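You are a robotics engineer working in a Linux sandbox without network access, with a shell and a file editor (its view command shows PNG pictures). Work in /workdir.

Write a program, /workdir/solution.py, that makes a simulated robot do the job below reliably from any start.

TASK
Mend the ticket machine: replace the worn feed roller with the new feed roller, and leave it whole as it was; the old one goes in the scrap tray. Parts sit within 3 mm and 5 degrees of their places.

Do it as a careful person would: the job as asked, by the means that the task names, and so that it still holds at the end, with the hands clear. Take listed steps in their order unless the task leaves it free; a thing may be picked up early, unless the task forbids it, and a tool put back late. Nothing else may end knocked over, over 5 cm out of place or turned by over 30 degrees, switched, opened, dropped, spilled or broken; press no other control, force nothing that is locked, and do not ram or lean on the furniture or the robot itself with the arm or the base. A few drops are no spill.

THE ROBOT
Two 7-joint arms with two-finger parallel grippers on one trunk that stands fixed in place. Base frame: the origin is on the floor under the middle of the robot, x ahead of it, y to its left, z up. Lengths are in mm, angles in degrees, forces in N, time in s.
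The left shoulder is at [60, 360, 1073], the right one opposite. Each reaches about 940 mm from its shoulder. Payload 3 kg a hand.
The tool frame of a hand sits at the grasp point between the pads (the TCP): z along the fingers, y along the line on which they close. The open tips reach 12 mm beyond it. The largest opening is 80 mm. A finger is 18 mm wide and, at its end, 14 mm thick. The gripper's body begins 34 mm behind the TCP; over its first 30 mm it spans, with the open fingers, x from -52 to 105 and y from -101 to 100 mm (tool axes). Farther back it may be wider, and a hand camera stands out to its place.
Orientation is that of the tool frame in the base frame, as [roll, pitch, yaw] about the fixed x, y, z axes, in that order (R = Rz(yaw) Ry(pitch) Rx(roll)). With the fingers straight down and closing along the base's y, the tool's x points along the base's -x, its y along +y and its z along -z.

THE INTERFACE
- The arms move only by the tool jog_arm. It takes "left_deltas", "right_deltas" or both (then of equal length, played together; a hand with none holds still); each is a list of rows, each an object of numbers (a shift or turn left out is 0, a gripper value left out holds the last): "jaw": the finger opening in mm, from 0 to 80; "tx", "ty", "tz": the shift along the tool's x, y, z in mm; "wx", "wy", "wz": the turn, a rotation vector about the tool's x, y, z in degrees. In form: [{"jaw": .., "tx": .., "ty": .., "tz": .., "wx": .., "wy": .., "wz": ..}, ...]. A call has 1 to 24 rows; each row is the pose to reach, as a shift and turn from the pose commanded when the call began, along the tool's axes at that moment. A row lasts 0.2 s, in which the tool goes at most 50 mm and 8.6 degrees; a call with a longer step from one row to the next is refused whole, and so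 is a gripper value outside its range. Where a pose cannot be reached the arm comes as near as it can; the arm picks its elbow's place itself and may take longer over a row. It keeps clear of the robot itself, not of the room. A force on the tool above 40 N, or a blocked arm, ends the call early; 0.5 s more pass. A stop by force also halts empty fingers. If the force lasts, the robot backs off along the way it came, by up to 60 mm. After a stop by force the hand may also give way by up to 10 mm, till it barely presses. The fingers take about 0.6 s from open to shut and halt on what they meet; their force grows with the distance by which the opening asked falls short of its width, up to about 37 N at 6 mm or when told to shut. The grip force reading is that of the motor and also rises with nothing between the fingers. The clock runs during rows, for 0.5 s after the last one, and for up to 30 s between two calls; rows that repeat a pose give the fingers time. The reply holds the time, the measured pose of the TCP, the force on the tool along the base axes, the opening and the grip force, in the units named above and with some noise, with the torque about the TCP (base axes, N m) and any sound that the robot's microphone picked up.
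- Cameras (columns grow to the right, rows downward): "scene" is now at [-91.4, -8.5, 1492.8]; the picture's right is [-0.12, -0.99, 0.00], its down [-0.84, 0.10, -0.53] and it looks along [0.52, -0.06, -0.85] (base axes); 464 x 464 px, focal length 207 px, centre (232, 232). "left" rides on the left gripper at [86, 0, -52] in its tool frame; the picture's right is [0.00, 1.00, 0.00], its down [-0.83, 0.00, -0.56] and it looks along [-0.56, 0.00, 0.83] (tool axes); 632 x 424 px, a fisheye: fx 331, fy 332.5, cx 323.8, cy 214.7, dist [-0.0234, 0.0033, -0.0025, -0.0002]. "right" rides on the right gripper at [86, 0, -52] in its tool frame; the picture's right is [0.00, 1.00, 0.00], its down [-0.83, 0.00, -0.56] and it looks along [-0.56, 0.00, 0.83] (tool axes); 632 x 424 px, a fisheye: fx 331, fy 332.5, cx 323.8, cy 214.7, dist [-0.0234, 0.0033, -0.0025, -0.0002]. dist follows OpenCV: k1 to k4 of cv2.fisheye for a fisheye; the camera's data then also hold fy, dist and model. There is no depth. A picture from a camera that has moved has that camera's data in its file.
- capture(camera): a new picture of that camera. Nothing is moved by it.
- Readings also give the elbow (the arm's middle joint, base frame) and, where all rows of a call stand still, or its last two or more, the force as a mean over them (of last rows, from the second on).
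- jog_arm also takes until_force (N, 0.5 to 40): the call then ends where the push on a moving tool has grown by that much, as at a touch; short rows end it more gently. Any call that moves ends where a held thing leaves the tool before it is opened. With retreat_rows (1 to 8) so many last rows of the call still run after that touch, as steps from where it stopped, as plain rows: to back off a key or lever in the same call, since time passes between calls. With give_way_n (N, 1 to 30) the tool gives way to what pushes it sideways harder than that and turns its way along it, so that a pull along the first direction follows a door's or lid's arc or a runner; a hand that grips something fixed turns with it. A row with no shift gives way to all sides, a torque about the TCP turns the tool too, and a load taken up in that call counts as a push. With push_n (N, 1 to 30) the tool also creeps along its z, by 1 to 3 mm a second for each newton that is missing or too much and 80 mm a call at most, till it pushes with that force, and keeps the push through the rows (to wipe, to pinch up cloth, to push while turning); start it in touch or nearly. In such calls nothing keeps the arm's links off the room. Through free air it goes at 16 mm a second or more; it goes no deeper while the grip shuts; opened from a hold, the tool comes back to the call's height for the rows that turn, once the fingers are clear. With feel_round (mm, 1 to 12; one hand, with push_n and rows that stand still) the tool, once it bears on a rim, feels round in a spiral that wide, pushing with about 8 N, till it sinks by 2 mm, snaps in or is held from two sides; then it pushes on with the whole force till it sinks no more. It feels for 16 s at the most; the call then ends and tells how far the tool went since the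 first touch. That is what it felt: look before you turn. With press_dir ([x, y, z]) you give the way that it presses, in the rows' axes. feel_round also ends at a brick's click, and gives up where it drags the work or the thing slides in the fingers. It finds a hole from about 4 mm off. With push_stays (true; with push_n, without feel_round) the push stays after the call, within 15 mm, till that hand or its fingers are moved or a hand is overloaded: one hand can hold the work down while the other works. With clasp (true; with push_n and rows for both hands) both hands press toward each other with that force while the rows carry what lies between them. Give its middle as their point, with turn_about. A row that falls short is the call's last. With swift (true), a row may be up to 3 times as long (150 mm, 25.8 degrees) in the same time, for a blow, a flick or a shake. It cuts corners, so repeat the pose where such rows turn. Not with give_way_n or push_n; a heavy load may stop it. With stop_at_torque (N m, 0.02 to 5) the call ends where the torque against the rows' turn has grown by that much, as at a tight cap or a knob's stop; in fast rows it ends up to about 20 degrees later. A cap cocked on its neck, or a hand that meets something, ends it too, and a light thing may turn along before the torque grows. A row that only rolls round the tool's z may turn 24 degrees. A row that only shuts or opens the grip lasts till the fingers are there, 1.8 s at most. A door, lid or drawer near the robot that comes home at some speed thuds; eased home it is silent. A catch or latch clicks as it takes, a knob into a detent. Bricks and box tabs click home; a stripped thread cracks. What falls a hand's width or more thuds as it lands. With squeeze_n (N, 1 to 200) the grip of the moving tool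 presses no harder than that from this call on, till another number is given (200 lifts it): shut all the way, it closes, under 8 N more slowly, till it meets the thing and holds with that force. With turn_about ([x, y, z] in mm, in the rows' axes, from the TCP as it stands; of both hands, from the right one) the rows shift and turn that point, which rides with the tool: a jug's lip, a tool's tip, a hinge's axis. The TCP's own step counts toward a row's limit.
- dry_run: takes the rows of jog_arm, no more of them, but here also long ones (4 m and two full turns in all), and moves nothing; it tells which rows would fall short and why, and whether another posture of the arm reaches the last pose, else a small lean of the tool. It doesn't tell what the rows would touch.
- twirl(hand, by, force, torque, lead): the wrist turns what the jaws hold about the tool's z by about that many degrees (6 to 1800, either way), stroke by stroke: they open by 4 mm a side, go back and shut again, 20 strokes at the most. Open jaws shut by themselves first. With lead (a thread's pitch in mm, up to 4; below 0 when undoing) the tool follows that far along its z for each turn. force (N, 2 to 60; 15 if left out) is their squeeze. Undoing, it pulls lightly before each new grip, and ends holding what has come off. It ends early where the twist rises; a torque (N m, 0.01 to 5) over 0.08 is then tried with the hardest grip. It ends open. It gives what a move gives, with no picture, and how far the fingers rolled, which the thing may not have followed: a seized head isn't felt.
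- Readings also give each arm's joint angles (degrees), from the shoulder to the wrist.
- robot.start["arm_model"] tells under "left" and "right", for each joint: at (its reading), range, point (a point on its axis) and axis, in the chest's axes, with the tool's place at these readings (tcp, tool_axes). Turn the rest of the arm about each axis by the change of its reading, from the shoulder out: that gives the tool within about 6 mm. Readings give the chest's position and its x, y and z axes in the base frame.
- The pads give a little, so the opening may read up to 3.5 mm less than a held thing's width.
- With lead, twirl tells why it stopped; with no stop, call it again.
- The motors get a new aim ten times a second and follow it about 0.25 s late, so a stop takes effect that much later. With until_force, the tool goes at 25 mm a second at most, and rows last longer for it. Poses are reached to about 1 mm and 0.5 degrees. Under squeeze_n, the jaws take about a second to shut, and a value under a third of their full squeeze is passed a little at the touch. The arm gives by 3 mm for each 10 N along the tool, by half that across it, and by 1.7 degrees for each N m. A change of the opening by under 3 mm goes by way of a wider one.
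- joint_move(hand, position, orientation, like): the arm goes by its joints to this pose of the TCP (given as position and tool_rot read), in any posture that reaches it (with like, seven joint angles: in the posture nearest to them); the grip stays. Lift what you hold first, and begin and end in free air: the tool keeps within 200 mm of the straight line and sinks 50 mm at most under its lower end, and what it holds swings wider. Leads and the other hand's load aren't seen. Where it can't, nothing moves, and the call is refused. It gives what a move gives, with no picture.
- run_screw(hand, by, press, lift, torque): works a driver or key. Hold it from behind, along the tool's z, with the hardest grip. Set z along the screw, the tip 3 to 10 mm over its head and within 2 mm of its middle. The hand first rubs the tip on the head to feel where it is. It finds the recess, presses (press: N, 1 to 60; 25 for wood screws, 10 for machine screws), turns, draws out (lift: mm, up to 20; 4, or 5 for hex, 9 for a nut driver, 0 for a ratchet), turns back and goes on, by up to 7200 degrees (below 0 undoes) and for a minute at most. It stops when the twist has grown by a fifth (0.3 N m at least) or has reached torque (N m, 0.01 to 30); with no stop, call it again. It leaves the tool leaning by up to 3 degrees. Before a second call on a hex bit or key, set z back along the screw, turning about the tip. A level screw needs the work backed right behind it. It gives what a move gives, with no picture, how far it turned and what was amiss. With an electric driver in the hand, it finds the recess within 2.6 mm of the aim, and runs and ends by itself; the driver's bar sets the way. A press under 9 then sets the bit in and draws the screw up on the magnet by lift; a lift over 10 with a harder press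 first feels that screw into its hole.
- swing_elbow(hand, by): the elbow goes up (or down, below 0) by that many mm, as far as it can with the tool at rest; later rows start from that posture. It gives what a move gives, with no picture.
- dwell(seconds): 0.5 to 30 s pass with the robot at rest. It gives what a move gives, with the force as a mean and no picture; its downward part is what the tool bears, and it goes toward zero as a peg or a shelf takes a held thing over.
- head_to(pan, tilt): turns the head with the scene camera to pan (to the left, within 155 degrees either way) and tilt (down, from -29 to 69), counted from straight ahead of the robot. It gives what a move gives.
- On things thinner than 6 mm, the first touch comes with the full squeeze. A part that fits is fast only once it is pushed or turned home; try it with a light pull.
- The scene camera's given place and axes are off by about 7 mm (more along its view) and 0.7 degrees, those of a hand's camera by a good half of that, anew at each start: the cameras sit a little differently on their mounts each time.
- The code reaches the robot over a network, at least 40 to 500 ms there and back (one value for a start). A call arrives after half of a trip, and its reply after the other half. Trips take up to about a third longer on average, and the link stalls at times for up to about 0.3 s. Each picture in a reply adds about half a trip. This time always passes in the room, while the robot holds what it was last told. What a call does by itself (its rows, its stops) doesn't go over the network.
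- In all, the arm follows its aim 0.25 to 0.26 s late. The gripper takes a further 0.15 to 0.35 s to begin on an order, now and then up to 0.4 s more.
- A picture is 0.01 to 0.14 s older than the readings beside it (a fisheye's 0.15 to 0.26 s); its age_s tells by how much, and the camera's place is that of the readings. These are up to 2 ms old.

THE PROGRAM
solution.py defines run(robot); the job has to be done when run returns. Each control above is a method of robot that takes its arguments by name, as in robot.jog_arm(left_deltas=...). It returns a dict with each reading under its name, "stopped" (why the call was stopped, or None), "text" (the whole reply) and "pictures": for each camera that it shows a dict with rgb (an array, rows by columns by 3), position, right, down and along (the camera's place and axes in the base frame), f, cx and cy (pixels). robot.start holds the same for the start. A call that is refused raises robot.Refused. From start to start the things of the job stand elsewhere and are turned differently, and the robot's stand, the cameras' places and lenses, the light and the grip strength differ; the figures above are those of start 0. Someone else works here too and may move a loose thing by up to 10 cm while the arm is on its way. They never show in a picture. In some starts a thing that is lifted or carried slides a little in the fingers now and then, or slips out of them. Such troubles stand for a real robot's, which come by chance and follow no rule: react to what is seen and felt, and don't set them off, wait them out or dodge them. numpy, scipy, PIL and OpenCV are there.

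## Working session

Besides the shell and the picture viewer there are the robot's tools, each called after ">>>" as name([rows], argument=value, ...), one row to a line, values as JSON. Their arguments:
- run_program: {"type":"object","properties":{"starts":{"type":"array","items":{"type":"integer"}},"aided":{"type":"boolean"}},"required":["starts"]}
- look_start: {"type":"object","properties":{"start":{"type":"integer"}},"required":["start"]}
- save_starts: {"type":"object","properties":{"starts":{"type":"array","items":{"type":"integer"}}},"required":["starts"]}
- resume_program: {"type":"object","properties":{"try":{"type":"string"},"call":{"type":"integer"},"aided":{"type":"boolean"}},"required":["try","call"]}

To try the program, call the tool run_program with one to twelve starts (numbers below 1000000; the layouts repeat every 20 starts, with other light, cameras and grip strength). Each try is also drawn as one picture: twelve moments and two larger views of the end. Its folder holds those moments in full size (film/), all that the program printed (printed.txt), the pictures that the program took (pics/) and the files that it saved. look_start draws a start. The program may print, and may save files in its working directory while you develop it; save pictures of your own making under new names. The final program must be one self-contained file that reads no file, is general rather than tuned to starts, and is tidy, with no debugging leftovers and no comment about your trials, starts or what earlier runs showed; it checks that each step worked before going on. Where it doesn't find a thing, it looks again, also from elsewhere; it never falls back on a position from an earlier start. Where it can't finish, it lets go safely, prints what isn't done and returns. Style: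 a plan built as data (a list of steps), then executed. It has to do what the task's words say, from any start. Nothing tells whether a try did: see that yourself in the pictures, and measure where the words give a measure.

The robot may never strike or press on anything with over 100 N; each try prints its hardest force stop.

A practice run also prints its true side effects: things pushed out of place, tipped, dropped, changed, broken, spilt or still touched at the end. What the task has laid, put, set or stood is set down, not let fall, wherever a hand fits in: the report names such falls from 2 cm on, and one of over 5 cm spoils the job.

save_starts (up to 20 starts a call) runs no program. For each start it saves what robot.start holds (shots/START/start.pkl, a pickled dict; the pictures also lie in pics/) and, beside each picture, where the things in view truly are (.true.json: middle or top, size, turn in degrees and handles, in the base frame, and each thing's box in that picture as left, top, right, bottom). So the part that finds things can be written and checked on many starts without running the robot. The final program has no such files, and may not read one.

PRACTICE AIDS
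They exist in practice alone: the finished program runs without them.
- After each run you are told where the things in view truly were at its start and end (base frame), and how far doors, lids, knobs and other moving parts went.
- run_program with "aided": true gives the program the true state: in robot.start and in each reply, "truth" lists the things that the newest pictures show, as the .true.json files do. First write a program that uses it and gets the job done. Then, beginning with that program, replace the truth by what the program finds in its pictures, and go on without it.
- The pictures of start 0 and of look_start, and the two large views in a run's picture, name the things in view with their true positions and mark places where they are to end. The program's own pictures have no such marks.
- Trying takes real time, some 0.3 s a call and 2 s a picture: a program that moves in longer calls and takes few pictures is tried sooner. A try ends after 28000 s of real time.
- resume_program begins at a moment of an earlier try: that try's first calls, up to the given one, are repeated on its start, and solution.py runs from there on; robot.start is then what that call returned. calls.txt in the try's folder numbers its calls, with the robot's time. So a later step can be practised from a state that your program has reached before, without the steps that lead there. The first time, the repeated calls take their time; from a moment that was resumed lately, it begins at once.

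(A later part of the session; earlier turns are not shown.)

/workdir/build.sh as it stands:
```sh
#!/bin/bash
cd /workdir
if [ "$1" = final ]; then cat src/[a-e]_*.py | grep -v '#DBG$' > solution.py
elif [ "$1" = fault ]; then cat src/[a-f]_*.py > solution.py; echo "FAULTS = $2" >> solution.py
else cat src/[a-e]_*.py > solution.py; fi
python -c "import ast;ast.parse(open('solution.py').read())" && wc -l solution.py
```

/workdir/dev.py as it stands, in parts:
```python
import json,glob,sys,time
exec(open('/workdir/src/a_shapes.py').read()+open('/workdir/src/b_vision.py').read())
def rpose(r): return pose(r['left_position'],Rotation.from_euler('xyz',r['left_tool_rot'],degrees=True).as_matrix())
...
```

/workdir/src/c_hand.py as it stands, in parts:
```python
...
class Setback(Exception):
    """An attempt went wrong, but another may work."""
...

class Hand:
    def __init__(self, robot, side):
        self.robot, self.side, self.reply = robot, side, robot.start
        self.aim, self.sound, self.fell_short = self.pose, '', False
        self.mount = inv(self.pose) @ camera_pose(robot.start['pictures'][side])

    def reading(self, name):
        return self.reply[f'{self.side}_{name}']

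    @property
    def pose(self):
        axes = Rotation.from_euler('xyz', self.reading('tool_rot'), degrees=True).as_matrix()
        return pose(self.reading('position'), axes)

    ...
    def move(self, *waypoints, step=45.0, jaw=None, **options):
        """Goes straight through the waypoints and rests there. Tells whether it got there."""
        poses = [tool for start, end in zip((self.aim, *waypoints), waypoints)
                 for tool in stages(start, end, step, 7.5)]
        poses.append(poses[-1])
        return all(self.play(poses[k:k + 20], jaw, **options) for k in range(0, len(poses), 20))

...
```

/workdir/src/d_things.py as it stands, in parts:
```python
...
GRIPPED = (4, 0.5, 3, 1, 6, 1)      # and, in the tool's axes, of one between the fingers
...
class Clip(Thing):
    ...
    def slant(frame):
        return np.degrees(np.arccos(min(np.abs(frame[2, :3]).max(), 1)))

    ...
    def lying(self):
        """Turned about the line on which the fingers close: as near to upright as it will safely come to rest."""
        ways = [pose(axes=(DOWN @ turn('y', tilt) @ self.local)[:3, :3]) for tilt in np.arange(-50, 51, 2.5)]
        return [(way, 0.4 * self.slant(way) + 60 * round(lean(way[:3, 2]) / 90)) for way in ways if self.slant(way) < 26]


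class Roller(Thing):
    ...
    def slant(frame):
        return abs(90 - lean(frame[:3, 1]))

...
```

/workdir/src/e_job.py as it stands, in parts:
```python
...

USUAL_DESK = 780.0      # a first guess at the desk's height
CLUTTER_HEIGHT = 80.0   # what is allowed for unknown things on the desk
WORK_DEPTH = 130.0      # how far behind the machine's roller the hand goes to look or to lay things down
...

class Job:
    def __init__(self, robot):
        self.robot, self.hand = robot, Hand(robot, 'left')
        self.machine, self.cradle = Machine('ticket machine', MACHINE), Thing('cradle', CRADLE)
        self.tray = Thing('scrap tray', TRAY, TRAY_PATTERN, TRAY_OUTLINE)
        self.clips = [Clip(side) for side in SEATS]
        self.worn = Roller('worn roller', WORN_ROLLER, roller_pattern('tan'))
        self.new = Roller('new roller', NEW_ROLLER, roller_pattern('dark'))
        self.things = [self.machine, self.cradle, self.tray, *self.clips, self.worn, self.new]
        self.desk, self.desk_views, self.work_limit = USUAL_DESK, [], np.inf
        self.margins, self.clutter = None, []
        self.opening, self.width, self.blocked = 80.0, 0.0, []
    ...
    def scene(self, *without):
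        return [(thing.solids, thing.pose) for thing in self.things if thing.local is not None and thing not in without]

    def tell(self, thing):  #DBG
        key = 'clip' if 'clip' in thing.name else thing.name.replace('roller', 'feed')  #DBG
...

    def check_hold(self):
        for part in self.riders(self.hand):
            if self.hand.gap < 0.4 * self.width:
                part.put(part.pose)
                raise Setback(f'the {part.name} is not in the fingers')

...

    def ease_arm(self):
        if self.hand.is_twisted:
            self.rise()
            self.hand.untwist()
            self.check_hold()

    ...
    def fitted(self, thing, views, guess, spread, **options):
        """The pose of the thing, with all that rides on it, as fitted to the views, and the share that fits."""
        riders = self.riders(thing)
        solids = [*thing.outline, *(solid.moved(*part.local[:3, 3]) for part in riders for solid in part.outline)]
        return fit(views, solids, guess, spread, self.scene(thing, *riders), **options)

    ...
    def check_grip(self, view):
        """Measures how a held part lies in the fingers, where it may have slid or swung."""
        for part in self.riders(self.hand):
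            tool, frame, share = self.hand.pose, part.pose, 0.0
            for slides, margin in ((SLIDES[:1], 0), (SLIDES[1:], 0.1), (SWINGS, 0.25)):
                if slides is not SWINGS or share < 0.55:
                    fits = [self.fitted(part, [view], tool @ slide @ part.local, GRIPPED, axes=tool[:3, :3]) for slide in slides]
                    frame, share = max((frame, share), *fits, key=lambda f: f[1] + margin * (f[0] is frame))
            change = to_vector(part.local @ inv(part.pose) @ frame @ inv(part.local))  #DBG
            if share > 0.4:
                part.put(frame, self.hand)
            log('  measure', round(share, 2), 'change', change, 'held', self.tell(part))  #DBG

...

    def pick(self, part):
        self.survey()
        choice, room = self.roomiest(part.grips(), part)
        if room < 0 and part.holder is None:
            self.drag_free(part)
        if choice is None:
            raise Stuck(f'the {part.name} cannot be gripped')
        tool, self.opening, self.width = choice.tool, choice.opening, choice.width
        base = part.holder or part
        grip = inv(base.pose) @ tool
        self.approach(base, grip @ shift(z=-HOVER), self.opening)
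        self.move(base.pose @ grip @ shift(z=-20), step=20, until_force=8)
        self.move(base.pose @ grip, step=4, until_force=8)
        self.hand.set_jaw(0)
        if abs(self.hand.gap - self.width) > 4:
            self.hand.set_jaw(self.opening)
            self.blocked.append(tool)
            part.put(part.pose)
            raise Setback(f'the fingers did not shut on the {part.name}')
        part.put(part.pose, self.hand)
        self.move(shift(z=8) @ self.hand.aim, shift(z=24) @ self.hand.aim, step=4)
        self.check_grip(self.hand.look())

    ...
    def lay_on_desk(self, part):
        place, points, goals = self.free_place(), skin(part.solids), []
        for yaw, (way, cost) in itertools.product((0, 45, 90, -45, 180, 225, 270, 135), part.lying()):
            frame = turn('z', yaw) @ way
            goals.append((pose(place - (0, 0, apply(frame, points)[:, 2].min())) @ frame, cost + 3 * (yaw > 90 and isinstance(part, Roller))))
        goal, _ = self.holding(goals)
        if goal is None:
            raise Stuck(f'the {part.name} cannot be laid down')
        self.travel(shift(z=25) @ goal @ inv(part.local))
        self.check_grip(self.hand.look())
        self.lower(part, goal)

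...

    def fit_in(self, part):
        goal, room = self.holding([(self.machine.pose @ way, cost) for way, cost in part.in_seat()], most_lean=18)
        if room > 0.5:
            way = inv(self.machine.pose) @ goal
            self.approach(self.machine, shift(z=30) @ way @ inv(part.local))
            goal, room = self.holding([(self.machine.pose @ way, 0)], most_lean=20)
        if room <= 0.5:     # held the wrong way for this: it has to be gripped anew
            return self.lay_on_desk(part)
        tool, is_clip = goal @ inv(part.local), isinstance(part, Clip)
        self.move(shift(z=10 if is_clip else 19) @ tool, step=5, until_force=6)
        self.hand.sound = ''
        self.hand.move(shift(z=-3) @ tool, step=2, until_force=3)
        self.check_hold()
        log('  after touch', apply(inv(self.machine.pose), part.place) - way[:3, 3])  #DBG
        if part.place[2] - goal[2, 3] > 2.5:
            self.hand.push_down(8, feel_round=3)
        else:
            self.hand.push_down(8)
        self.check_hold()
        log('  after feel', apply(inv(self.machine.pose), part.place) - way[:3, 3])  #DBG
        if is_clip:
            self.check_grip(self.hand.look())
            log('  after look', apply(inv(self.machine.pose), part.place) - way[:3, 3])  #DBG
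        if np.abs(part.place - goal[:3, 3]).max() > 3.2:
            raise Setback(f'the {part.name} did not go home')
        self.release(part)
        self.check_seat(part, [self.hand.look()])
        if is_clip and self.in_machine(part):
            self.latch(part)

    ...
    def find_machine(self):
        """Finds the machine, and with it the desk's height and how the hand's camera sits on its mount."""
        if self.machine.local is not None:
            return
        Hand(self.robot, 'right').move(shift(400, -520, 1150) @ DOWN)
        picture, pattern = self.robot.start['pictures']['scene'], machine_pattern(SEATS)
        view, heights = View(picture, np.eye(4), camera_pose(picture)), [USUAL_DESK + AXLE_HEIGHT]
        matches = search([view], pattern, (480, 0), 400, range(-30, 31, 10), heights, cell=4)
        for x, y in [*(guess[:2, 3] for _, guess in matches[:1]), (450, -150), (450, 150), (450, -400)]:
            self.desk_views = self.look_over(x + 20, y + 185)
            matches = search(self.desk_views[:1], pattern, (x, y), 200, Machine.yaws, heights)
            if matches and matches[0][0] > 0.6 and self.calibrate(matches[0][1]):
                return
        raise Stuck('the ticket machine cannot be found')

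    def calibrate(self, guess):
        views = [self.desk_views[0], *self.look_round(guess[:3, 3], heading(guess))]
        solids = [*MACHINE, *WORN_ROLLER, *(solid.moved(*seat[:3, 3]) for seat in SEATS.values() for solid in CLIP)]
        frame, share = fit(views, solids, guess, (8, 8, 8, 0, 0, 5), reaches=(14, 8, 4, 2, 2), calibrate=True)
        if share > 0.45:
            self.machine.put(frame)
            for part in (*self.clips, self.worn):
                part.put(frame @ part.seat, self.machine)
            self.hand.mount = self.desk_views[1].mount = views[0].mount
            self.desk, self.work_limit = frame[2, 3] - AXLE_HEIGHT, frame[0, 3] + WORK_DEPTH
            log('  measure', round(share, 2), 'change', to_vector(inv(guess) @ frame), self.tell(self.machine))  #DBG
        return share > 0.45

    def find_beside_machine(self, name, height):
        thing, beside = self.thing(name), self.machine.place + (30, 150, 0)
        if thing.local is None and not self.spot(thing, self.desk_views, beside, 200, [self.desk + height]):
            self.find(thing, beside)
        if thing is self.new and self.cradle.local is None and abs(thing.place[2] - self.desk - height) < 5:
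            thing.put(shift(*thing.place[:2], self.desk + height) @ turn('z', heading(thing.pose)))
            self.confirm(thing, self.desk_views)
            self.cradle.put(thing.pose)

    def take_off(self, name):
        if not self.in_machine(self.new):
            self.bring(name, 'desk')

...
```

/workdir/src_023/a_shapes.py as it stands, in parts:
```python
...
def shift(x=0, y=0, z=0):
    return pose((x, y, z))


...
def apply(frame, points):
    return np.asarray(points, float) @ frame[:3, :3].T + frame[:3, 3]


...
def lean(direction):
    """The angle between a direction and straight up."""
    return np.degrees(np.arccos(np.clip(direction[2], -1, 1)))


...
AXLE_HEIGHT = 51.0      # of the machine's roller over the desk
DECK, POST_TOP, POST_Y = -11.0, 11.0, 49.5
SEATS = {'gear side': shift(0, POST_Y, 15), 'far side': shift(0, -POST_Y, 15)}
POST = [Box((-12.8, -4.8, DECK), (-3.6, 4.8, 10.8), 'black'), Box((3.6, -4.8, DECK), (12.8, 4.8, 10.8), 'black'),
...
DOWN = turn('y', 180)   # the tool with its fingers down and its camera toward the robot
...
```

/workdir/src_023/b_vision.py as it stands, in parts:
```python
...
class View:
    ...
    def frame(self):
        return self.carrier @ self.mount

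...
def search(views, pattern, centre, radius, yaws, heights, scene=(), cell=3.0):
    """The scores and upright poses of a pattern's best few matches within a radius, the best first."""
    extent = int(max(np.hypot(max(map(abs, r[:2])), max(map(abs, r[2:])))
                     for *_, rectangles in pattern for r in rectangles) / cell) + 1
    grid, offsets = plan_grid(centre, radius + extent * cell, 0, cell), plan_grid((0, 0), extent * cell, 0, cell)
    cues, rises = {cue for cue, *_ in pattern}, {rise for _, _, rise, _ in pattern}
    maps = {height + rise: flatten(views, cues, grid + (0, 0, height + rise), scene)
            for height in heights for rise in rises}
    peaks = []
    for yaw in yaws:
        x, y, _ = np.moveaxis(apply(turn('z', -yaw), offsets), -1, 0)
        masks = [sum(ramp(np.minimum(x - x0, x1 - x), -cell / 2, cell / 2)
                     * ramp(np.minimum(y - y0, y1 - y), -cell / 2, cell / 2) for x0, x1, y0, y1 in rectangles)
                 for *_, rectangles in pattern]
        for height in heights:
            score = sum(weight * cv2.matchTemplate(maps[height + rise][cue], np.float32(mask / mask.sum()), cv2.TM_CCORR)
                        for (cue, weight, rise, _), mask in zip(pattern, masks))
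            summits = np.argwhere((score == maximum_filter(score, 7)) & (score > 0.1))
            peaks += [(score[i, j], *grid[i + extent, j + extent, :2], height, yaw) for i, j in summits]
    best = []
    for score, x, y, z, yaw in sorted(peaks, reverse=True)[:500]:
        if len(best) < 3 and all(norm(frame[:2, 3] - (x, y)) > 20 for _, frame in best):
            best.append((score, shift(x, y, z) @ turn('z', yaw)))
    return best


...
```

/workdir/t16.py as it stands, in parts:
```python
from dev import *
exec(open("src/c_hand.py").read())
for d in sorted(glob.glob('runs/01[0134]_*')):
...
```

```bash
cd /workdir && python - <<'EOF'
def sub(p,a,b):
    s=open(p).read(); assert s.count(a)==1,(p,a,s.count(a)); open(p,'w').write(s.replace(a,b))
A,B,C,D,E=('src/a_shapes.py','src/b_vision.py','src/c_hand.py','src/d_things.py','src/e_job.py')
sub(A,"DECK, POST_TOP, POST_Y = -11.0, 11.0, 49.5\n","DECK, POST_Y = -11.0, 49.5\n")
sub(B,'''        for height in heights:
            score = sum(weight * cv2.matchTemplate(maps[height + rise][cue], np.float32(mask / mask.sum()), cv2.TM_CCORR)
                        for (cue, weight, rise, _), mask in zip(pattern, masks))
''','''        masks = [np.float32(mask / mask.sum()) for mask in masks]
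        for height in heights:
            score = sum(weight * cv2.matchTemplate(maps[height + rise][cue], mask, cv2.TM_CCORR)
                        for (cue, weight, rise, _), mask in zip(pattern, masks))
''')
sub(D,'''        return [(way, 0.4 * self.slant(way) + 60 * round(lean(way[:3, 2]) / 90)) for way in ways if self.slant(way) < 26]
''','''        return [(way, 0.4 * self.slant(way) + 60 * round(lean(way[:3, 2]) / 90))
                for way in ways if self.slant(way) < 26]
''')
sub(E,'''                    fits = [self.fitted(part, [view], tool @ slide @ part.local, GRIPPED, axes=tool[:3, :3]) for slide in slides]
''','''                    fits = [self.fitted(part, [view], tool @ slide @ part.local, GRIPPED, axes=tool[:3, :3])
                            for slide in slides]
''')
sub(E,'''            goals.append((pose(place - (0, 0, apply(frame, points)[:, 2].min())) @ frame, cost + 3 * (yaw > 90 and isinstance(part, Roller))))
''','''            bottom = apply(frame, points)[:, 2].min()
            is_reversed = yaw > 90 and isinstance(part, Roller)
            goals.append((pose(place - (0, 0, bottom)) @ frame, cost + 3 * is_reversed))
''')
sub(E,'''thing not in without]

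    def tell(''','''thing not in without]
  #DBG
    def tell(''')
sub(E,'''USUAL_DESK = 780.0      # a first guess at the desk's height
''','''PARKED = shift(400, -520, 1150) @ DOWN                  # the idle right hand
SEARCH_PLACES = ((450, -150), (450, 150), (450, -400))  # where to look if the head's picture doesn't show the machine
USUAL_DESK = 780.0      # a first guess at the desk's height
''')
sub(E,"move(shift(400, -520, 1150) @ DOWN)","move(PARKED)")
sub(E,"(450, -150), (450, 150), (450, -400)]:","*SEARCH_PLACES]:")
sub(E,'''class Job:
    def __init__''','''class Job:
    """What is known of the desk, and the ways to move, look and handle things on it."""

    def __init__''')
sub(E,'''    def check_hold(self):
''','''    def check_hold(self):
        """Notices when a held part has slipped out."""
''')
sub(E,'''    def ease_arm(self):
''','''    def ease_arm(self):
        """Straightens the arm, high over the desk, if it has got twisted."""
''')
sub(E,'''    def pick(self, part):
''','''    def pick(self, part):
        """Grips a part wherever it lies or sits, lifts it, and sees how it hangs in the fingers."""
''')
sub(E,'''    def fit_in(self, part):
''','''    def fit_in(self, part):
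        """Lowers the held part into its seat by feel, lets go, and sees that it is home."""
''')
sub(E,'''    def calibrate(self, guess):
''','''    def calibrate(self, guess):
        """Measures the machine from close by. Tells whether it was there."""
''')
sub(E,'''    def find_beside_machine(self, name, height):
''','''    def find_beside_machine(self, name, height):
        """Finds a thing that rests at that height over the desk. The new roller shows where its cradle is."""
''')
sub(E,'''    def take_off(self, name):
''','''    def take_off(self, name):
        """Lays a clip aside, unless the rollers are changed already."""
''')
sub(C,'''class Hand:
    def __init__''','''class Hand:
    """One arm with its gripper and camera, moved by tool poses in the base frame."""

    def __init__''')
EOF
./build.sh final && awk 'length>120{print FILENAME": "FNR": "length": "$0}' solution.py; sed -n '/^# -* the job/,$p' solution.py
```

```text
1299 solution.py
# ---------------------------------------------------------------- the job

PARKED = shift(400, -520, 1150) @ DOWN                  # the idle right hand
SEARCH_PLACES = ((450, -150), (450, 150), (450, -400))  # where to look if the head's picture doesn't show the machine
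USUAL_DESK = 780.0      # a first guess at the desk's height
CLUTTER_HEIGHT = 80.0   # what is allowed for unknown things on the desk
WORK_DEPTH = 130.0      # how far behind the machine's roller the hand goes to look or to lay things down
MOST_LEAN = 52.0        # of the hand when it grips or lets go
HOVER = 40.0            # how far short of a grip the hand stops to look
ATTEMPTS = 12           # at one step
ROUNDS = 3              # through the whole plan


class Job:
    """What is known of the desk, and the ways to move, look and handle things on it."""

    def __init__(self, robot):
        self.robot, self.hand = robot, Hand(robot, 'left')
        self.machine, self.cradle = Machine('ticket machine', MACHINE), Thing('cradle', CRADLE)
        self.tray = Thing('scrap tray', TRAY, TRAY_PATTERN, TRAY_OUTLINE)
        self.clips = [Clip(side) for side in SEATS]
        self.worn = Roller('worn roller', WORN_ROLLER, roller_pattern('tan'))
        self.new = Roller('new roller', NEW_ROLLER, roller_pattern('dark'))
        self.things = [self.machine, self.cradle, self.tray, *self.clips, self.worn, self.new]
        self.desk, self.desk_views, self.work_limit = USUAL_DESK, [], np.inf
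        self.margins, self.clutter = None, []
        self.opening, self.width, self.blocked = 80.0, 0.0, []

    def thing(self, name):
        return next(thing for thing in self.things if thing.name == name)

    def riders(self, holder):
        return [thing for thing in self.things if thing.holder is holder]

    def scene(self, *without):
        return [(thing.solids, thing.pose) for thing in self.things if thing.local is not None and thing not in without]

    # ------------------------------------------------------------ moving

    def obstacles(self, *without):
        desk = Box((-3000, -3000, 0), (3000, 3000, self.desk))
        return [*self.scene(*self.riders(self.hand), *without), ([desk, *self.clutter], np.eye(4))]

    def check_hold(self):
        """Notices when a held part has slipped out."""
        for part in self.riders(self.hand):
            if self.hand.gap < 0.4 * self.width:
                part.put(part.pose)
                raise Setback(f'the {part.name} is not in the fingers')

    def move(self, *waypoints, **options):
        """A move that must reach its end."""
        self.hand.move(*waypoints, **options)
        self.check_hold()
        if not self.hand.is_at(waypoints[-1]):
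            self.blocked.append(waypoints[-1])
            raise Setback('the hand did not get where it should')

    def rise(self):
        high = shift(z=max(self.desk + 230 - self.hand.aim[2, 3], 0)) @ self.hand.aim
        self.hand.move(between(self.hand.aim, high, 0.4), within_reach(high), step=20)

    def ease_arm(self):
        """Straightens the arm, high over the desk, if it has got twisted."""
        if self.hand.is_twisted:
            self.rise()
            self.hand.untwist()
            self.check_hold()

    def travel(self, goal, jaw=None):
        """Takes the hand to the goal, rising over what is in the way."""
        load = [apply(part.local, skin(part.solids)) for part in self.riders(self.hand)]
        body = np.vstack([skin([*hand_solids(jaw or self.hand.gap), CAMERA_BODY]), *load])
        obstacles, margin = self.obstacles(), 9 if load else 15
        line = [self.hand.aim, *stages(self.hand.aim, goal, 20 if load else 35, 7)]
        rises = [next(rise for rise in itertools.count(0, 6)
                      if clearances(apply(shift(z=rise) @ tool, body), obstacles).min() > margin) for tool in line]
        rises = maximum_filter(rises, 3)
        self.move(*(shift(z=rise) @ tool for rise, tool in zip(rises, line)), goal, jaw=jaw)

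    def awkwardness(self, tool):
        """A cost for a tool pose that leans, is hard to reach, or is like one where the hand was blocked."""
        cost = 0.04 * lean(-tool[:3, 2]) + 0.004 * abs(hand_yaw(tool) + 80) + 0.3 * norm(within_reach(tool) - tool)
        for other in self.blocked:
            apart = (norm(tool[:3, 3] - other[:3, 3]) / 15, norm(tool[:3, 2] - other[:3, 2]) / 0.15,
                     norm(np.cross(tool[:3, 1], other[:3, 1])) / 0.4)
            cost += 14 / (1 + norm(apart) ** 2)
        return cost

    def roomiest(self, choices, *without, most_lean=MOST_LEAN):
        """The best of some Choices, and how near the hand then comes to anything."""
        def swept(choice, spacing):
            body = apply(choice.tool, bodies[choice.opening][::spacing])
            return body if choice.stroke is None else np.vstack([body + k * choice.stroke for k in (0, 0.5, 1)])

        choices = [c for c in choices if lean(-c.tool[:3, 2]) < most_lean and is_in_range(c.tool)]
        if not choices:
            return None, -np.inf
        bodies = {opening: skin([*hand_solids(opening), CAMERA_BODY]) for opening in {c.opening for c in choices}}
        obstacles, best = self.obstacles(*without), (np.inf, None, -np.inf)
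        costs = np.array([choice.cost + self.awkwardness(choice.tool) for choice in choices])
        at_least = costs + crowding(clearances(np.array([swept(choice, 13) for choice in choices]), obstacles))
        for k in np.argsort(at_least):
            if at_least[k] < best[0]:
                room = clearances(swept(choices[k], 1), obstacles)
                best = min(best, (costs[k] + crowding(room), choices[k], room.min()), key=lambda rated: rated[0])
        return best[1:]

    # ------------------------------------------------------------ looking

    def look_at(self, target, yaw, pitch, distance):
        target = (min(target[0], self.work_limit), *target[1:])
        self.travel(self.hand.viewpoint(target, yaw, pitch, distance), jaw=None if self.riders(self.hand) else 80)
        return self.hand.look()

    def look_over(self, x, y):
        """Two views of the desk from high up."""
        self.ease_arm()
        return [self.look_at((x, y + aside, self.desk), 0, 90, 330) for aside in (-75, 75)]

    def look_round(self, target, yaw=0):
        """Three close views: from above, from the front and from the left."""
        distance = np.clip(245 - (target[2] - self.desk), 190, 235)
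        return [self.look_at(target, yaw + side, pitch, distance) for side, pitch in ((0, 90), (0, 42), (-90, 58))]

    def fitted(self, thing, views, guess, spread, **options):
        """The pose of the thing, with all that rides on it, as fitted to the views, and the share that fits."""
        riders = self.riders(thing)
        solids = [*thing.outline, *(solid.moved(*part.local[:3, 3]) for part in riders for solid in part.outline)]
        return fit(views, solids, guess, spread, self.scene(thing, *riders), **options)

    def confirm(self, thing, views, spread=LYING, **options):
        """Whether the thing shows about where it is thought to be. If so, its pose is brought up to date."""
        frame, share = self.fitted(thing, views, thing.pose, spread, **options)
        shows = share > (0.45 if norm(frame[:3, 3] - thing.place) < 7 else 0.8)
        if shows:
            thing.put(frame, thing.holder)
        return shows

    def spot(self, thing, views, near, radius, heights=None):
        """Searches the views for the thing. If it shows, its pose is set."""
        pattern = thing.pattern or machine_pattern([clip.side for clip in self.clips if clip.holder is thing])
        heights = [self.desk + height for height in thing.heights] if heights is None else heights
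        others, is_close = self.scene(thing, *self.riders(thing)), radius < 50
        matches = search(views, pattern, near, radius, thing.yaws, heights, others, 2.0 if is_close else 3.0)
        guesses = [(guess @ stance, score) for score, guess in matches if score > 0.6 * matches[0][0]
                   for stance in thing.stances]
        if is_close:
            guesses.append((thing.pose, max((score for score, _ in matches), default=0)))
        fits = [(*self.fitted(thing, views, guess, thing.spread, reaches=reaches), score)
                for guess, score in guesses for reaches in ((12, 8, 4, 2, 2), (5, 3, 2, 2))]
        twins = [other.place for other in self.clips if other is not thing and isinstance(thing, Clip)]
        fits = [f for f in fits if all(norm(f[0][:3, 3] - place) > 12 for place in twins)]
        frame, share, score = max(fits, key=lambda f: f[1] + 0.5 * f[2], default=(None, 0, 0))
        if share < 0.45:
            return False
        if isinstance(thing, Clip):
            top, bottom = (hollowness(views, frame, side, others) for side in (1, -1))
            if (0.15 if top is None else top) > (0.15 if bottom is None else bottom):
                frame = frame @ turn('x', 180)
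            if frame[:3, 0] @ thing.pose[:3, 0] < 0:
                frame = frame @ turn('z', 180)
        thing.put(frame)
        return True

    def find(self, thing, near):
        """Looks for the thing round a place, then farther out, and measures it from close by."""
        for aside in ((0, 0), (60, 190), (0, -190), (-130, 40), (0, 380)):
            x, y = near[:2] + aside
            views = self.look_over(x, y)
            self.desk_views = [*self.desk_views[:2], *views]
            for other in (self.machine, self.tray):
                if other is not thing and other.local is not None and not self.confirm(other, views):
                    self.spot(other, views, other.place, 120)
            if self.spot(thing, views, (x, y), 170):
                heights = thing.place[2] + np.array([-8, 0, 8] if thing.spread is ANYHOW else [0])
                if self.spot(thing, self.look_round(thing.place), thing.place, 18, heights):
                    return
        raise Stuck(f'the {thing.name} cannot be found')

    def locate(self, thing, views, spread=LYING):
        """Brings the thing's pose up to date from the views, or else looks for it."""
        if not self.confirm(thing, views, spread):
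            self.find(thing, thing.place)

    def approach(self, thing, goal, jaw=None):
        """Goes to a tool pose given in the thing's frame and makes sure that the thing is still there."""
        self.travel(thing.pose @ goal, jaw)
        view, before = self.hand.look(), thing.pose
        self.check_grip(view)
        if not self.confirm(thing, [view]):
            self.find(thing, thing.place)
            if np.abs(to_vector(inv(before) @ thing.pose)).max() > 3:
                raise Setback(f'the {thing.name} has moved')
            self.travel(thing.pose @ goal, jaw)

    def check_grip(self, view):
        """Measures how a held part lies in the fingers, where it may have slid or swung."""
        for part in self.riders(self.hand):
            tool, frame, share = self.hand.pose, part.pose, 0.0
            for slides, margin in ((SLIDES[:1], 0), (SLIDES[1:], 0.1), (SWINGS, 0.25)):
                if slides is not SWINGS or share < 0.55:
                    fits = [self.fitted(part, [view], tool @ slide @ part.local, GRIPPED, axes=tool[:3, :3])
                            for slide in slides]
                    frame, share = max((frame, share), *fits, key=lambda f: f[1] + margin * (f[0] is frame))
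            if share > 0.4:
                part.put(frame, self.hand)

    def survey(self):
        """Maps where the desk ends, and its clutter. Gives a grid on it, and the room on bare desk at each point."""
        cell, origin = 4.0, self.machine.place
        grid = plan_grid(origin + (0, 200, 0), 320, self.desk, cell)
        wood = np.max([flatten([view], ['wood'], grid)['wood'] for view in self.desk_views], 0) > 0.3
        zenith = origin + (0, 0, 1e5)
        covers = cast(zenith, unit(grid.reshape(-1, 3) - zenith), self.scene(*self.riders(self.hand)))[0]
        covered = np.isfinite(covers).reshape(wood.shape)
        clear = cv2.morphologyEx(np.uint8(wood | covered), cv2.MORPH_CLOSE, np.ones((11, 11))) > 0
        self.margins = Clutter(grid, clear, np.inf)
        self.clutter = [Clutter(grid, clear | (grid[..., 0] < origin[0] + 115), self.desk + CLUTTER_HEIGHT)]
        return grid, cell * distance_transform_edt(wood & ~covered)

    def free_place(self):
        """A patch of bare desk, well away from the edge, the machine and anything unknown."""
        grid, room = self.survey()
        distance = norm(grid - apply(self.machine.pose, (35, 0, -AXLE_HEIGHT)), axis=-1)
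        cost = 0.5 * distance + 10 * np.maximum(70 - room, 0) + 4 * np.maximum(135 - self.clutter[0].room, 0)
        cost += 3 * np.maximum(REACH[0] - norm(grid[..., :2] - SHOULDER, axis=-1), 0)
        cost += 3 * np.maximum(grid[..., 0] - self.work_limit, 0)
        cost += sum(np.maximum(100 - norm(grid[..., :2] - tool[:2, 3], axis=-1), 0) for tool in self.blocked)
        cost[(room < 35) | (distance < 190)] = np.inf
        best = np.unravel_index(np.argmin(cost), cost.shape)
        if np.isinf(cost[best]):
            raise Stuck('there is no free place on the desk')
        return grid[best]

    # ------------------------------------------------------------ handling

    def strokes(self, part):
        """The shortest level shifts of a part, each way, that keep it on the desk and leave room to grip it."""
        start, points, strokes = part.pose, apply(part.pose, skin(part.solids)) + (0, 0, 2), []
        least_margin = min(self.margins.distance(part.place[None])[0] - 5, 25)
        for way in part.drag_ways():
            for length in (15, 25, 35, 50):
                swept = np.vstack([points + step * way for step in range(5, length + 1, 5)])
                part.put(pose(length * way) @ start)
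                if (clearances(swept, self.obstacles(part)).min() < -1.5
                        or self.margins.distance(part.place[None])[0] < least_margin):
                    break
                if self.roomiest(part.grips(), part)[1] > 0.9:
                    strokes.append((length + 4) * way)
                    break
        part.put(start)
        return strokes

    def drag_free(self, part):
        """Drags a part out of a tight spot, with the shut finger tips on its top, if there is a way to."""
        points, drags = apply(part.pose, skin(part.solids)) - part.place, []
        for stroke, share, aside, tilt, yaw in itertools.product(
                self.strokes(part), (0, 0.4, -0.4), (0, 5, -5), (0, 15, -15), range(0, 360, 45)):
            along, top = share * (points @ unit(stroke)).max(), points[:, 2].max() + 0.2 * abs(tilt)
            tips = upright(part.place, unit(stroke)) @ shift(aside, along, top) @ turn('y', tilt) @ turn('z', yaw)
            cost = 0.1 * norm(stroke) + 5 * abs(share) + 0.5 * abs(aside)
            drags.append(Choice(tips @ DOWN @ shift(z=-TIPS), cost, 0, stroke=stroke))
        drag, room = self.roomiest(drags, part)
        if room > 1:
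            self.approach(part, inv(part.pose) @ shift(z=HOVER) @ drag.tool, drag.opening)
            self.move(shift(z=7) @ drag.tool, step=3, until_force=4)
            self.hand.move(shift(z=-6) @ drag.tool, step=1.5, until_force=2)
            self.hand.push_down(4, drag.stroke)
            self.hand.move(shift(z=10) @ self.hand.aim, step=5)
            part.put(pose(drag.stroke) @ part.pose)
            raise Setback(f'the {part.name} had to be dragged free')

    def pick(self, part):
        """Grips a part wherever it lies or sits, lifts it, and sees how it hangs in the fingers."""
        self.survey()
        choice, room = self.roomiest(part.grips(), part)
        if room < 0 and part.holder is None:
            self.drag_free(part)
        if choice is None:
            raise Stuck(f'the {part.name} cannot be gripped')
        tool, self.opening, self.width = choice.tool, choice.opening, choice.width
        base = part.holder or part
        grip = inv(base.pose) @ tool
        self.approach(base, grip @ shift(z=-HOVER), self.opening)
        self.move(base.pose @ grip @ shift(z=-20), step=20, until_force=8)
        self.move(base.pose @ grip, step=4, until_force=8)
        self.hand.set_jaw(0)
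        if abs(self.hand.gap - self.width) > 4:
            self.hand.set_jaw(self.opening)
            self.blocked.append(tool)
            part.put(part.pose)
            raise Setback(f'the fingers did not shut on the {part.name}')
        part.put(part.pose, self.hand)
        self.move(shift(z=8) @ self.hand.aim, shift(z=24) @ self.hand.aim, step=4)
        self.check_grip(self.hand.look())

    def holding(self, goals, most_lean=MOST_LEAN):
        """The best of (pose, cost) goals for the held part, and the room that it leaves the opened hand."""
        part, = self.riders(self.hand)
        choices = [Choice(goal @ inv(part.local), cost, self.opening) for goal, cost in goals]
        choice, room = self.roomiest(choices, most_lean=most_lean)
        return None if choice is None else choice.tool @ part.local, room

    def release(self, part):
        self.hand.set_jaw(self.opening)
        part.put(part.pose)
        self.move(self.hand.aim @ shift(z=-HOVER), step=12)

    def lower(self, part, goal):
        """Lowers the held part onto what is under it, and lets go."""
        tool = goal @ inv(part.local)
        if self.hand.move(shift(z=5) @ tool, step=5, until_force=3):
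            self.hand.move(shift(z=-5) @ tool, step=0.7, until_force=2)
        self.check_hold()
        if part.place[2] - goal[2, 3] > 8:
            self.blocked.append(tool)
            raise Setback(f'the {part.name} met something on its way down')
        self.release(part)
        if part.slant(goal) > 8:
            self.find(part, part.place)
        else:
            self.locate(part, [self.hand.look()], SET_DOWN)

    def lay_on_desk(self, part):
        place, points, goals = self.free_place(), skin(part.solids), []
        for yaw, (way, cost) in itertools.product((0, 45, 90, -45, 180, 225, 270, 135), part.lying()):
            frame = turn('z', yaw) @ way
            bottom = apply(frame, points)[:, 2].min()
            is_reversed = yaw > 90 and isinstance(part, Roller)
            goals.append((pose(place - (0, 0, bottom)) @ frame, cost + 3 * is_reversed))
        goal, _ = self.holding(goals)
        if goal is None:
            raise Stuck(f'the {part.name} cannot be laid down')
        self.travel(shift(z=25) @ goal @ inv(part.local))
        self.check_grip(self.hand.look())
        self.lower(part, goal)

    def lay_in_tray(self, part):
        middle = shift(0, -5, TRAY_FLOOR + ROLLER_RADIUS)
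        goal, room = self.holding([(self.tray.pose @ turn('z', yaw) @ middle @ way, cost)
                                   for yaw in (0, 180) for way, cost in part.in_seat()])
        if room < -1.5:     # held the wrong way for this: it has to be gripped anew
            return self.lay_on_desk(part)
        way = inv(self.tray.pose) @ goal
        self.approach(self.tray, shift(z=35) @ way @ inv(part.local))
        self.lower(part, self.tray.pose @ way)

    def fit_in(self, part):
        """Lowers the held part into its seat by feel, lets go, and sees that it is home."""
        goal, room = self.holding([(self.machine.pose @ way, cost) for way, cost in part.in_seat()], most_lean=18)
        if room > 0.5:
            way = inv(self.machine.pose) @ goal
            self.approach(self.machine, shift(z=30) @ way @ inv(part.local))
            goal, room = self.holding([(self.machine.pose @ way, 0)], most_lean=20)
        if room <= 0.5:     # held the wrong way for this: it has to be gripped anew
            return self.lay_on_desk(part)
        tool, is_clip = goal @ inv(part.local), isinstance(part, Clip)
        self.move(shift(z=10 if is_clip else 19) @ tool, step=5, until_force=6)
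        self.hand.sound = ''
        self.hand.move(shift(z=-3) @ tool, step=2, until_force=3)
        self.check_hold()
        if part.place[2] - goal[2, 3] > 2.5:
            self.hand.push_down(8, feel_round=3)
        else:
            self.hand.push_down(8)
        self.check_hold()
        if is_clip:
            self.check_grip(self.hand.look())
        if np.abs(part.place - goal[:3, 3]).max() > 3.2:
            raise Setback(f'the {part.name} did not go home')
        self.release(part)
        self.check_seat(part, [self.hand.look()])
        if is_clip and self.in_machine(part):
            self.latch(part)

    def latch(self, clip):
        """Presses on a seated clip with the shut finger tips till its catch is heard to take and hold."""
        tool = pose(clip.place + (0, 0, CLIP_SIZE[2] + TIPS), (self.machine.pose @ turn('z', -90) @ DOWN)[:3, :3])
        clip.put(clip.pose)
        for force in (5, 8, 11):
            if self.hand.heard_catch:
                break
            self.travel(shift(z=30) @ tool, jaw=0)
            self.move(shift(z=8) @ tool, step=6)
            self.hand.move(shift(z=-4) @ tool, step=1.5, until_force=3)
            if not self.hand.heard_catch:
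                self.hand.push_down(force, give_way_n=2)
            self.move(shift(z=30) @ tool, step=6)
        if not self.hand.heard_catch:
            raise Setback(f'the {clip.name} did not latch')
        clip.put(clip.pose, self.machine)

    def check_seat(self, part, views):
        """Makes the part one with the machine if it shows in its seat; else measures where it is."""
        part.put(self.machine.pose @ part.seat, self.machine)
        self.confirm(self.machine, views)
        frame, share = self.fitted(part, views, part.pose, (1, 1, 5, 3, 3, 2), axes=self.machine.pose[:3, :3])
        offset = to_vector(inv(part.pose) @ frame)
        if share < 0.45 or np.abs(offset).max() > 2.5:
            part.put(part.pose)
            self.find(part, part.place)
            if self.near_seat(part):
                part.put(self.machine.pose @ part.seat, self.machine)

    # ------------------------------------------------------------ where parts are to end

    def near_seat(self, part):
        local = inv(self.machine.pose @ part.seat) @ part.pose
        slope = lean(local[:3, 2]) if isinstance(part, Clip) else lean(local[[0, 2, 1], 1])
        return norm(local[:3, 3]) < 2.5 and slope < 4

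    def on_desk(self, part):
        room = clearances(apply(part.pose, skin(part.solids)), self.scene(part)).min()
        return part.holder is None and part.place[2] < self.desk + 18 and room > 15

    def in_tray(self, part):
        ends = apply(inv(self.tray.pose) @ part.pose, [(0, -55, 0), (0, 65, 0)])
        return part.holder is None and np.all(np.abs(ends) < (30, 79, TRAY_FLOOR + ROLLER_RADIUS + 5))

    def in_machine(self, part):
        return part.holder is self.machine

    # ------------------------------------------------------------ the steps

    def find_machine(self):
        """Finds the machine, and with it the desk's height and how the hand's camera sits on its mount."""
        if self.machine.local is not None:
            return
        Hand(self.robot, 'right').move(PARKED)
        picture, pattern = self.robot.start['pictures']['scene'], machine_pattern(SEATS)
        view, heights = View(picture, np.eye(4), camera_pose(picture)), [USUAL_DESK + AXLE_HEIGHT]
        matches = search([view], pattern, (480, 0), 400, range(-30, 31, 10), heights, cell=4)
        for x, y in [*(guess[:2, 3] for _, guess in matches[:1]), *SEARCH_PLACES]:
            self.desk_views = self.look_over(x + 20, y + 185)
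            matches = search(self.desk_views[:1], pattern, (x, y), 200, Machine.yaws, heights)
            if matches and matches[0][0] > 0.6 and self.calibrate(matches[0][1]):
                return
        raise Stuck('the ticket machine cannot be found')

    def calibrate(self, guess):
        """Measures the machine from close by. Tells whether it was there."""
        views = [self.desk_views[0], *self.look_round(guess[:3, 3], heading(guess))]
        solids = [*MACHINE, *WORN_ROLLER, *(solid.moved(*seat[:3, 3]) for seat in SEATS.values() for solid in CLIP)]
        frame, share = fit(views, solids, guess, (8, 8, 8, 0, 0, 5), reaches=(14, 8, 4, 2, 2), calibrate=True)
        if share > 0.45:
            self.machine.put(frame)
            for part in (*self.clips, self.worn):
                part.put(frame @ part.seat, self.machine)
            self.hand.mount = self.desk_views[1].mount = views[0].mount
            self.desk, self.work_limit = frame[2, 3] - AXLE_HEIGHT, frame[0, 3] + WORK_DEPTH
        return share > 0.45

    def find_beside_machine(self, name, height):
        """Finds a thing that rests at that height over the desk. The new roller shows where its cradle is."""
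        thing, beside = self.thing(name), self.machine.place + (30, 150, 0)
        if thing.local is None and not self.spot(thing, self.desk_views, beside, 200, [self.desk + height]):
            self.find(thing, beside)
        if thing is self.new and self.cradle.local is None and abs(thing.place[2] - self.desk - height) < 5:
            thing.put(shift(*thing.place[:2], self.desk + height) @ turn('z', heading(thing.pose)))
            self.confirm(thing, self.desk_views)
            self.cradle.put(thing.pose)

    def take_off(self, name):
        """Lays a clip aside, unless the rollers are changed already."""
        if not self.in_machine(self.new):
            self.bring(name, 'desk')

    def bring(self, name, where):
        """Brings a part to the desk, the tray or the machine, and tries again till it is seen to be there."""
        part = self.thing(name)
        put, is_there = {'desk': (self.lay_on_desk, self.on_desk), 'tray': (self.lay_in_tray, self.in_tray),
                         'machine': (self.fit_in, self.in_machine)}[where]
        self.blocked, upset = [], False
        for _ in range(ATTEMPTS):
            try:
                if upset:
                    self.recover(part)
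                    upset = False
                if is_there(part):
                    return
                if part.holder is not self.hand:
                    self.ease_arm()
                    self.pick(part)
                self.ease_arm()
                put(part)
            except Setback as setback:
                print(f'{setback}: trying again')
                upset = True
        if upset or not is_there(part):
            raise Stuck(f'the {name} did not get to the {where}')

    def recover(self, part):
        """Gets the hand clear, and looks where the part is unless it is still held."""
        if part.holder is self.hand:
            self.hand.move(shift(z=20) @ self.hand.aim, step=5)
            self.check_hold()
        else:
            self.hand.move(self.hand.aim @ shift(z=-HOVER), step=12)
            self.rise()
            self.find(part.holder or part, part.place)

    def inspect(self):
        """Looks at the finished work from several sides, and leaves the hand high over the desk."""
        views = self.look_round(self.machine.place, heading(self.machine.pose))
        self.locate(self.machine, views)
        for part in (*self.clips, self.new):
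            self.check_seat(part, views)
        views = [self.look_at(self.tray.place, 0, 90, 235), *self.look_over(*self.tray.place[:2])]
        self.locate(self.tray, views)
        self.locate(self.worn, views, SET_DOWN)
        for part in (*self.clips, self.new, self.worn):
            if not (self.in_tray(part) if part is self.worn else self.in_machine(part)):
                raise Setback(f'the {part.name} is not in its place')

    def let_go(self):
        """Sets a held part down, on a free place or else where the hand is, and lifts the hand clear."""
        for part in self.riders(self.hand):
            with suppress(Setback, Stuck):
                self.lay_on_desk(part)
        with suppress(Setback):
            for part in self.riders(self.hand):
                self.hand.move(shift(z=self.desk - part.place[2]) @ self.hand.aim, step=1.5, until_force=3)
                self.release(part)
        with suppress(Setback):
            self.rise()


# A step that finds its work done already passes, so the plan can be gone through again.
PLAN = [
    ('find the ticket machine', Job.find_machine),
    ('find the scrap tray', Job.find_beside_machine, 'scrap tray', 0),
    ('find the new roller', Job.find_beside_machine, 'new roller', CRADLE_HEIGHT),
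    ('take the gear side clip off', Job.take_off, 'gear side clip'),
    ('take the far side clip off', Job.take_off, 'far side clip'),
    ('lay the worn roller in the scrap tray', Job.bring, 'worn roller', 'tray'),
    ('fit the new roller', Job.bring, 'new roller', 'machine'),
    ('put the far side clip back', Job.bring, 'far side clip', 'machine'),
    ('put the gear side clip back', Job.bring, 'gear side clip', 'machine'),
    ('see that every part is in its place', Job.inspect),
]


def run(robot):
    job, left_to_do = Job(robot), []
    for _ in range(ROUNDS):
        left_to_do = list(PLAN)
        try:
            for title, action, *arguments in PLAN:
                action(job, *arguments)
                left_to_do.pop(0)
            print('Done: the new roller is clipped in, and the worn one is in the scrap tray.')
            return
        except Setback as setback:
            print(f'Setback: {setback}.')
        except (Stuck, robot.Refused) as trouble:
            print(f'Stopped: {trouble}.')
            break
    job.let_go()
    print(f'Not done: {"; ".join(title for title, *_ in left_to_do)}.')
```

```bash
cd /workdir && python - <<'EOF'
def sub(p,a,b):
    s=open(p).read(); assert s.count(a)==1,(p,a,s.count(a)); open(p,'w').write(s.replace(a,b))
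E='src/e_job.py'
sub(E,"self.robot, self.hand = robot, Hand(robot, 'left')","self.robot, self.hand, self.idle_hand = robot, Hand(robot, 'left'), Hand(robot, 'right')")
sub(E,"        Hand(self.robot, 'right').move(PARKED)\n","")
sub(E,'''    def find_machine(self):
''','''    def park(self):
        if not self.idle_hand.move(PARKED):
            raise Setback('the right hand did not get out of the way')

    def find_machine(self):
''')
sub(E,"PLAN = [\n","PLAN = [\n    ('move the right hand out of the way', Job.park),\n")
EOF
grep -h -m1 "^   jog" runs/0{14,18,21,23,24,25}_*/log.txt | grep -oE "at \[.*F" | sort | uniq | awk 'NR%3==0' ; ./build.sh final
```

```text
at [ 398.1 -520.2 1150.1] 0.0 err [ 1.9 -0.2 -0.1 -0.1 -0.1 -0. ] F
at [ 398.6 -520.6 1149.3] 0.0 err [ 1.4 -0.6  0.7 -0.1  0.  -0. ] F
at [ 398.9 -516.6 1149.6] 0.0 err [ 1.1  3.4  0.4 -0.1 -0.1 -0. ] F
at [ 399.1 -516.6 1149.8] 0.0 err [ 0.9  3.4  0.2 -0.   0.  -0. ] F
at [ 399.3 -520.8 1150.7] 0.0 err [ 0.7 -0.8 -0.7 -0.  -0.1 -0. ] F
at [ 399.8 -519.3 1150.3] 0.0 err [ 0.2  0.7 -0.3 -0.  -0.1  0. ] F
at [ 400.3 -518.8 1148.6] 0.0 err [-0.3  1.2  1.4 -0.1 -0.1 -0. ] F
at [ 401.1 -518.6 1149.3] 0.0 err [-1.1  1.4  0.7  0.   0.   0. ] F
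at [ 401.5 -522.2 1150.9] 0.0 err [-1.5 -2.2 -0.9 -0.   0.   0. ] F
1303 solution.py
```

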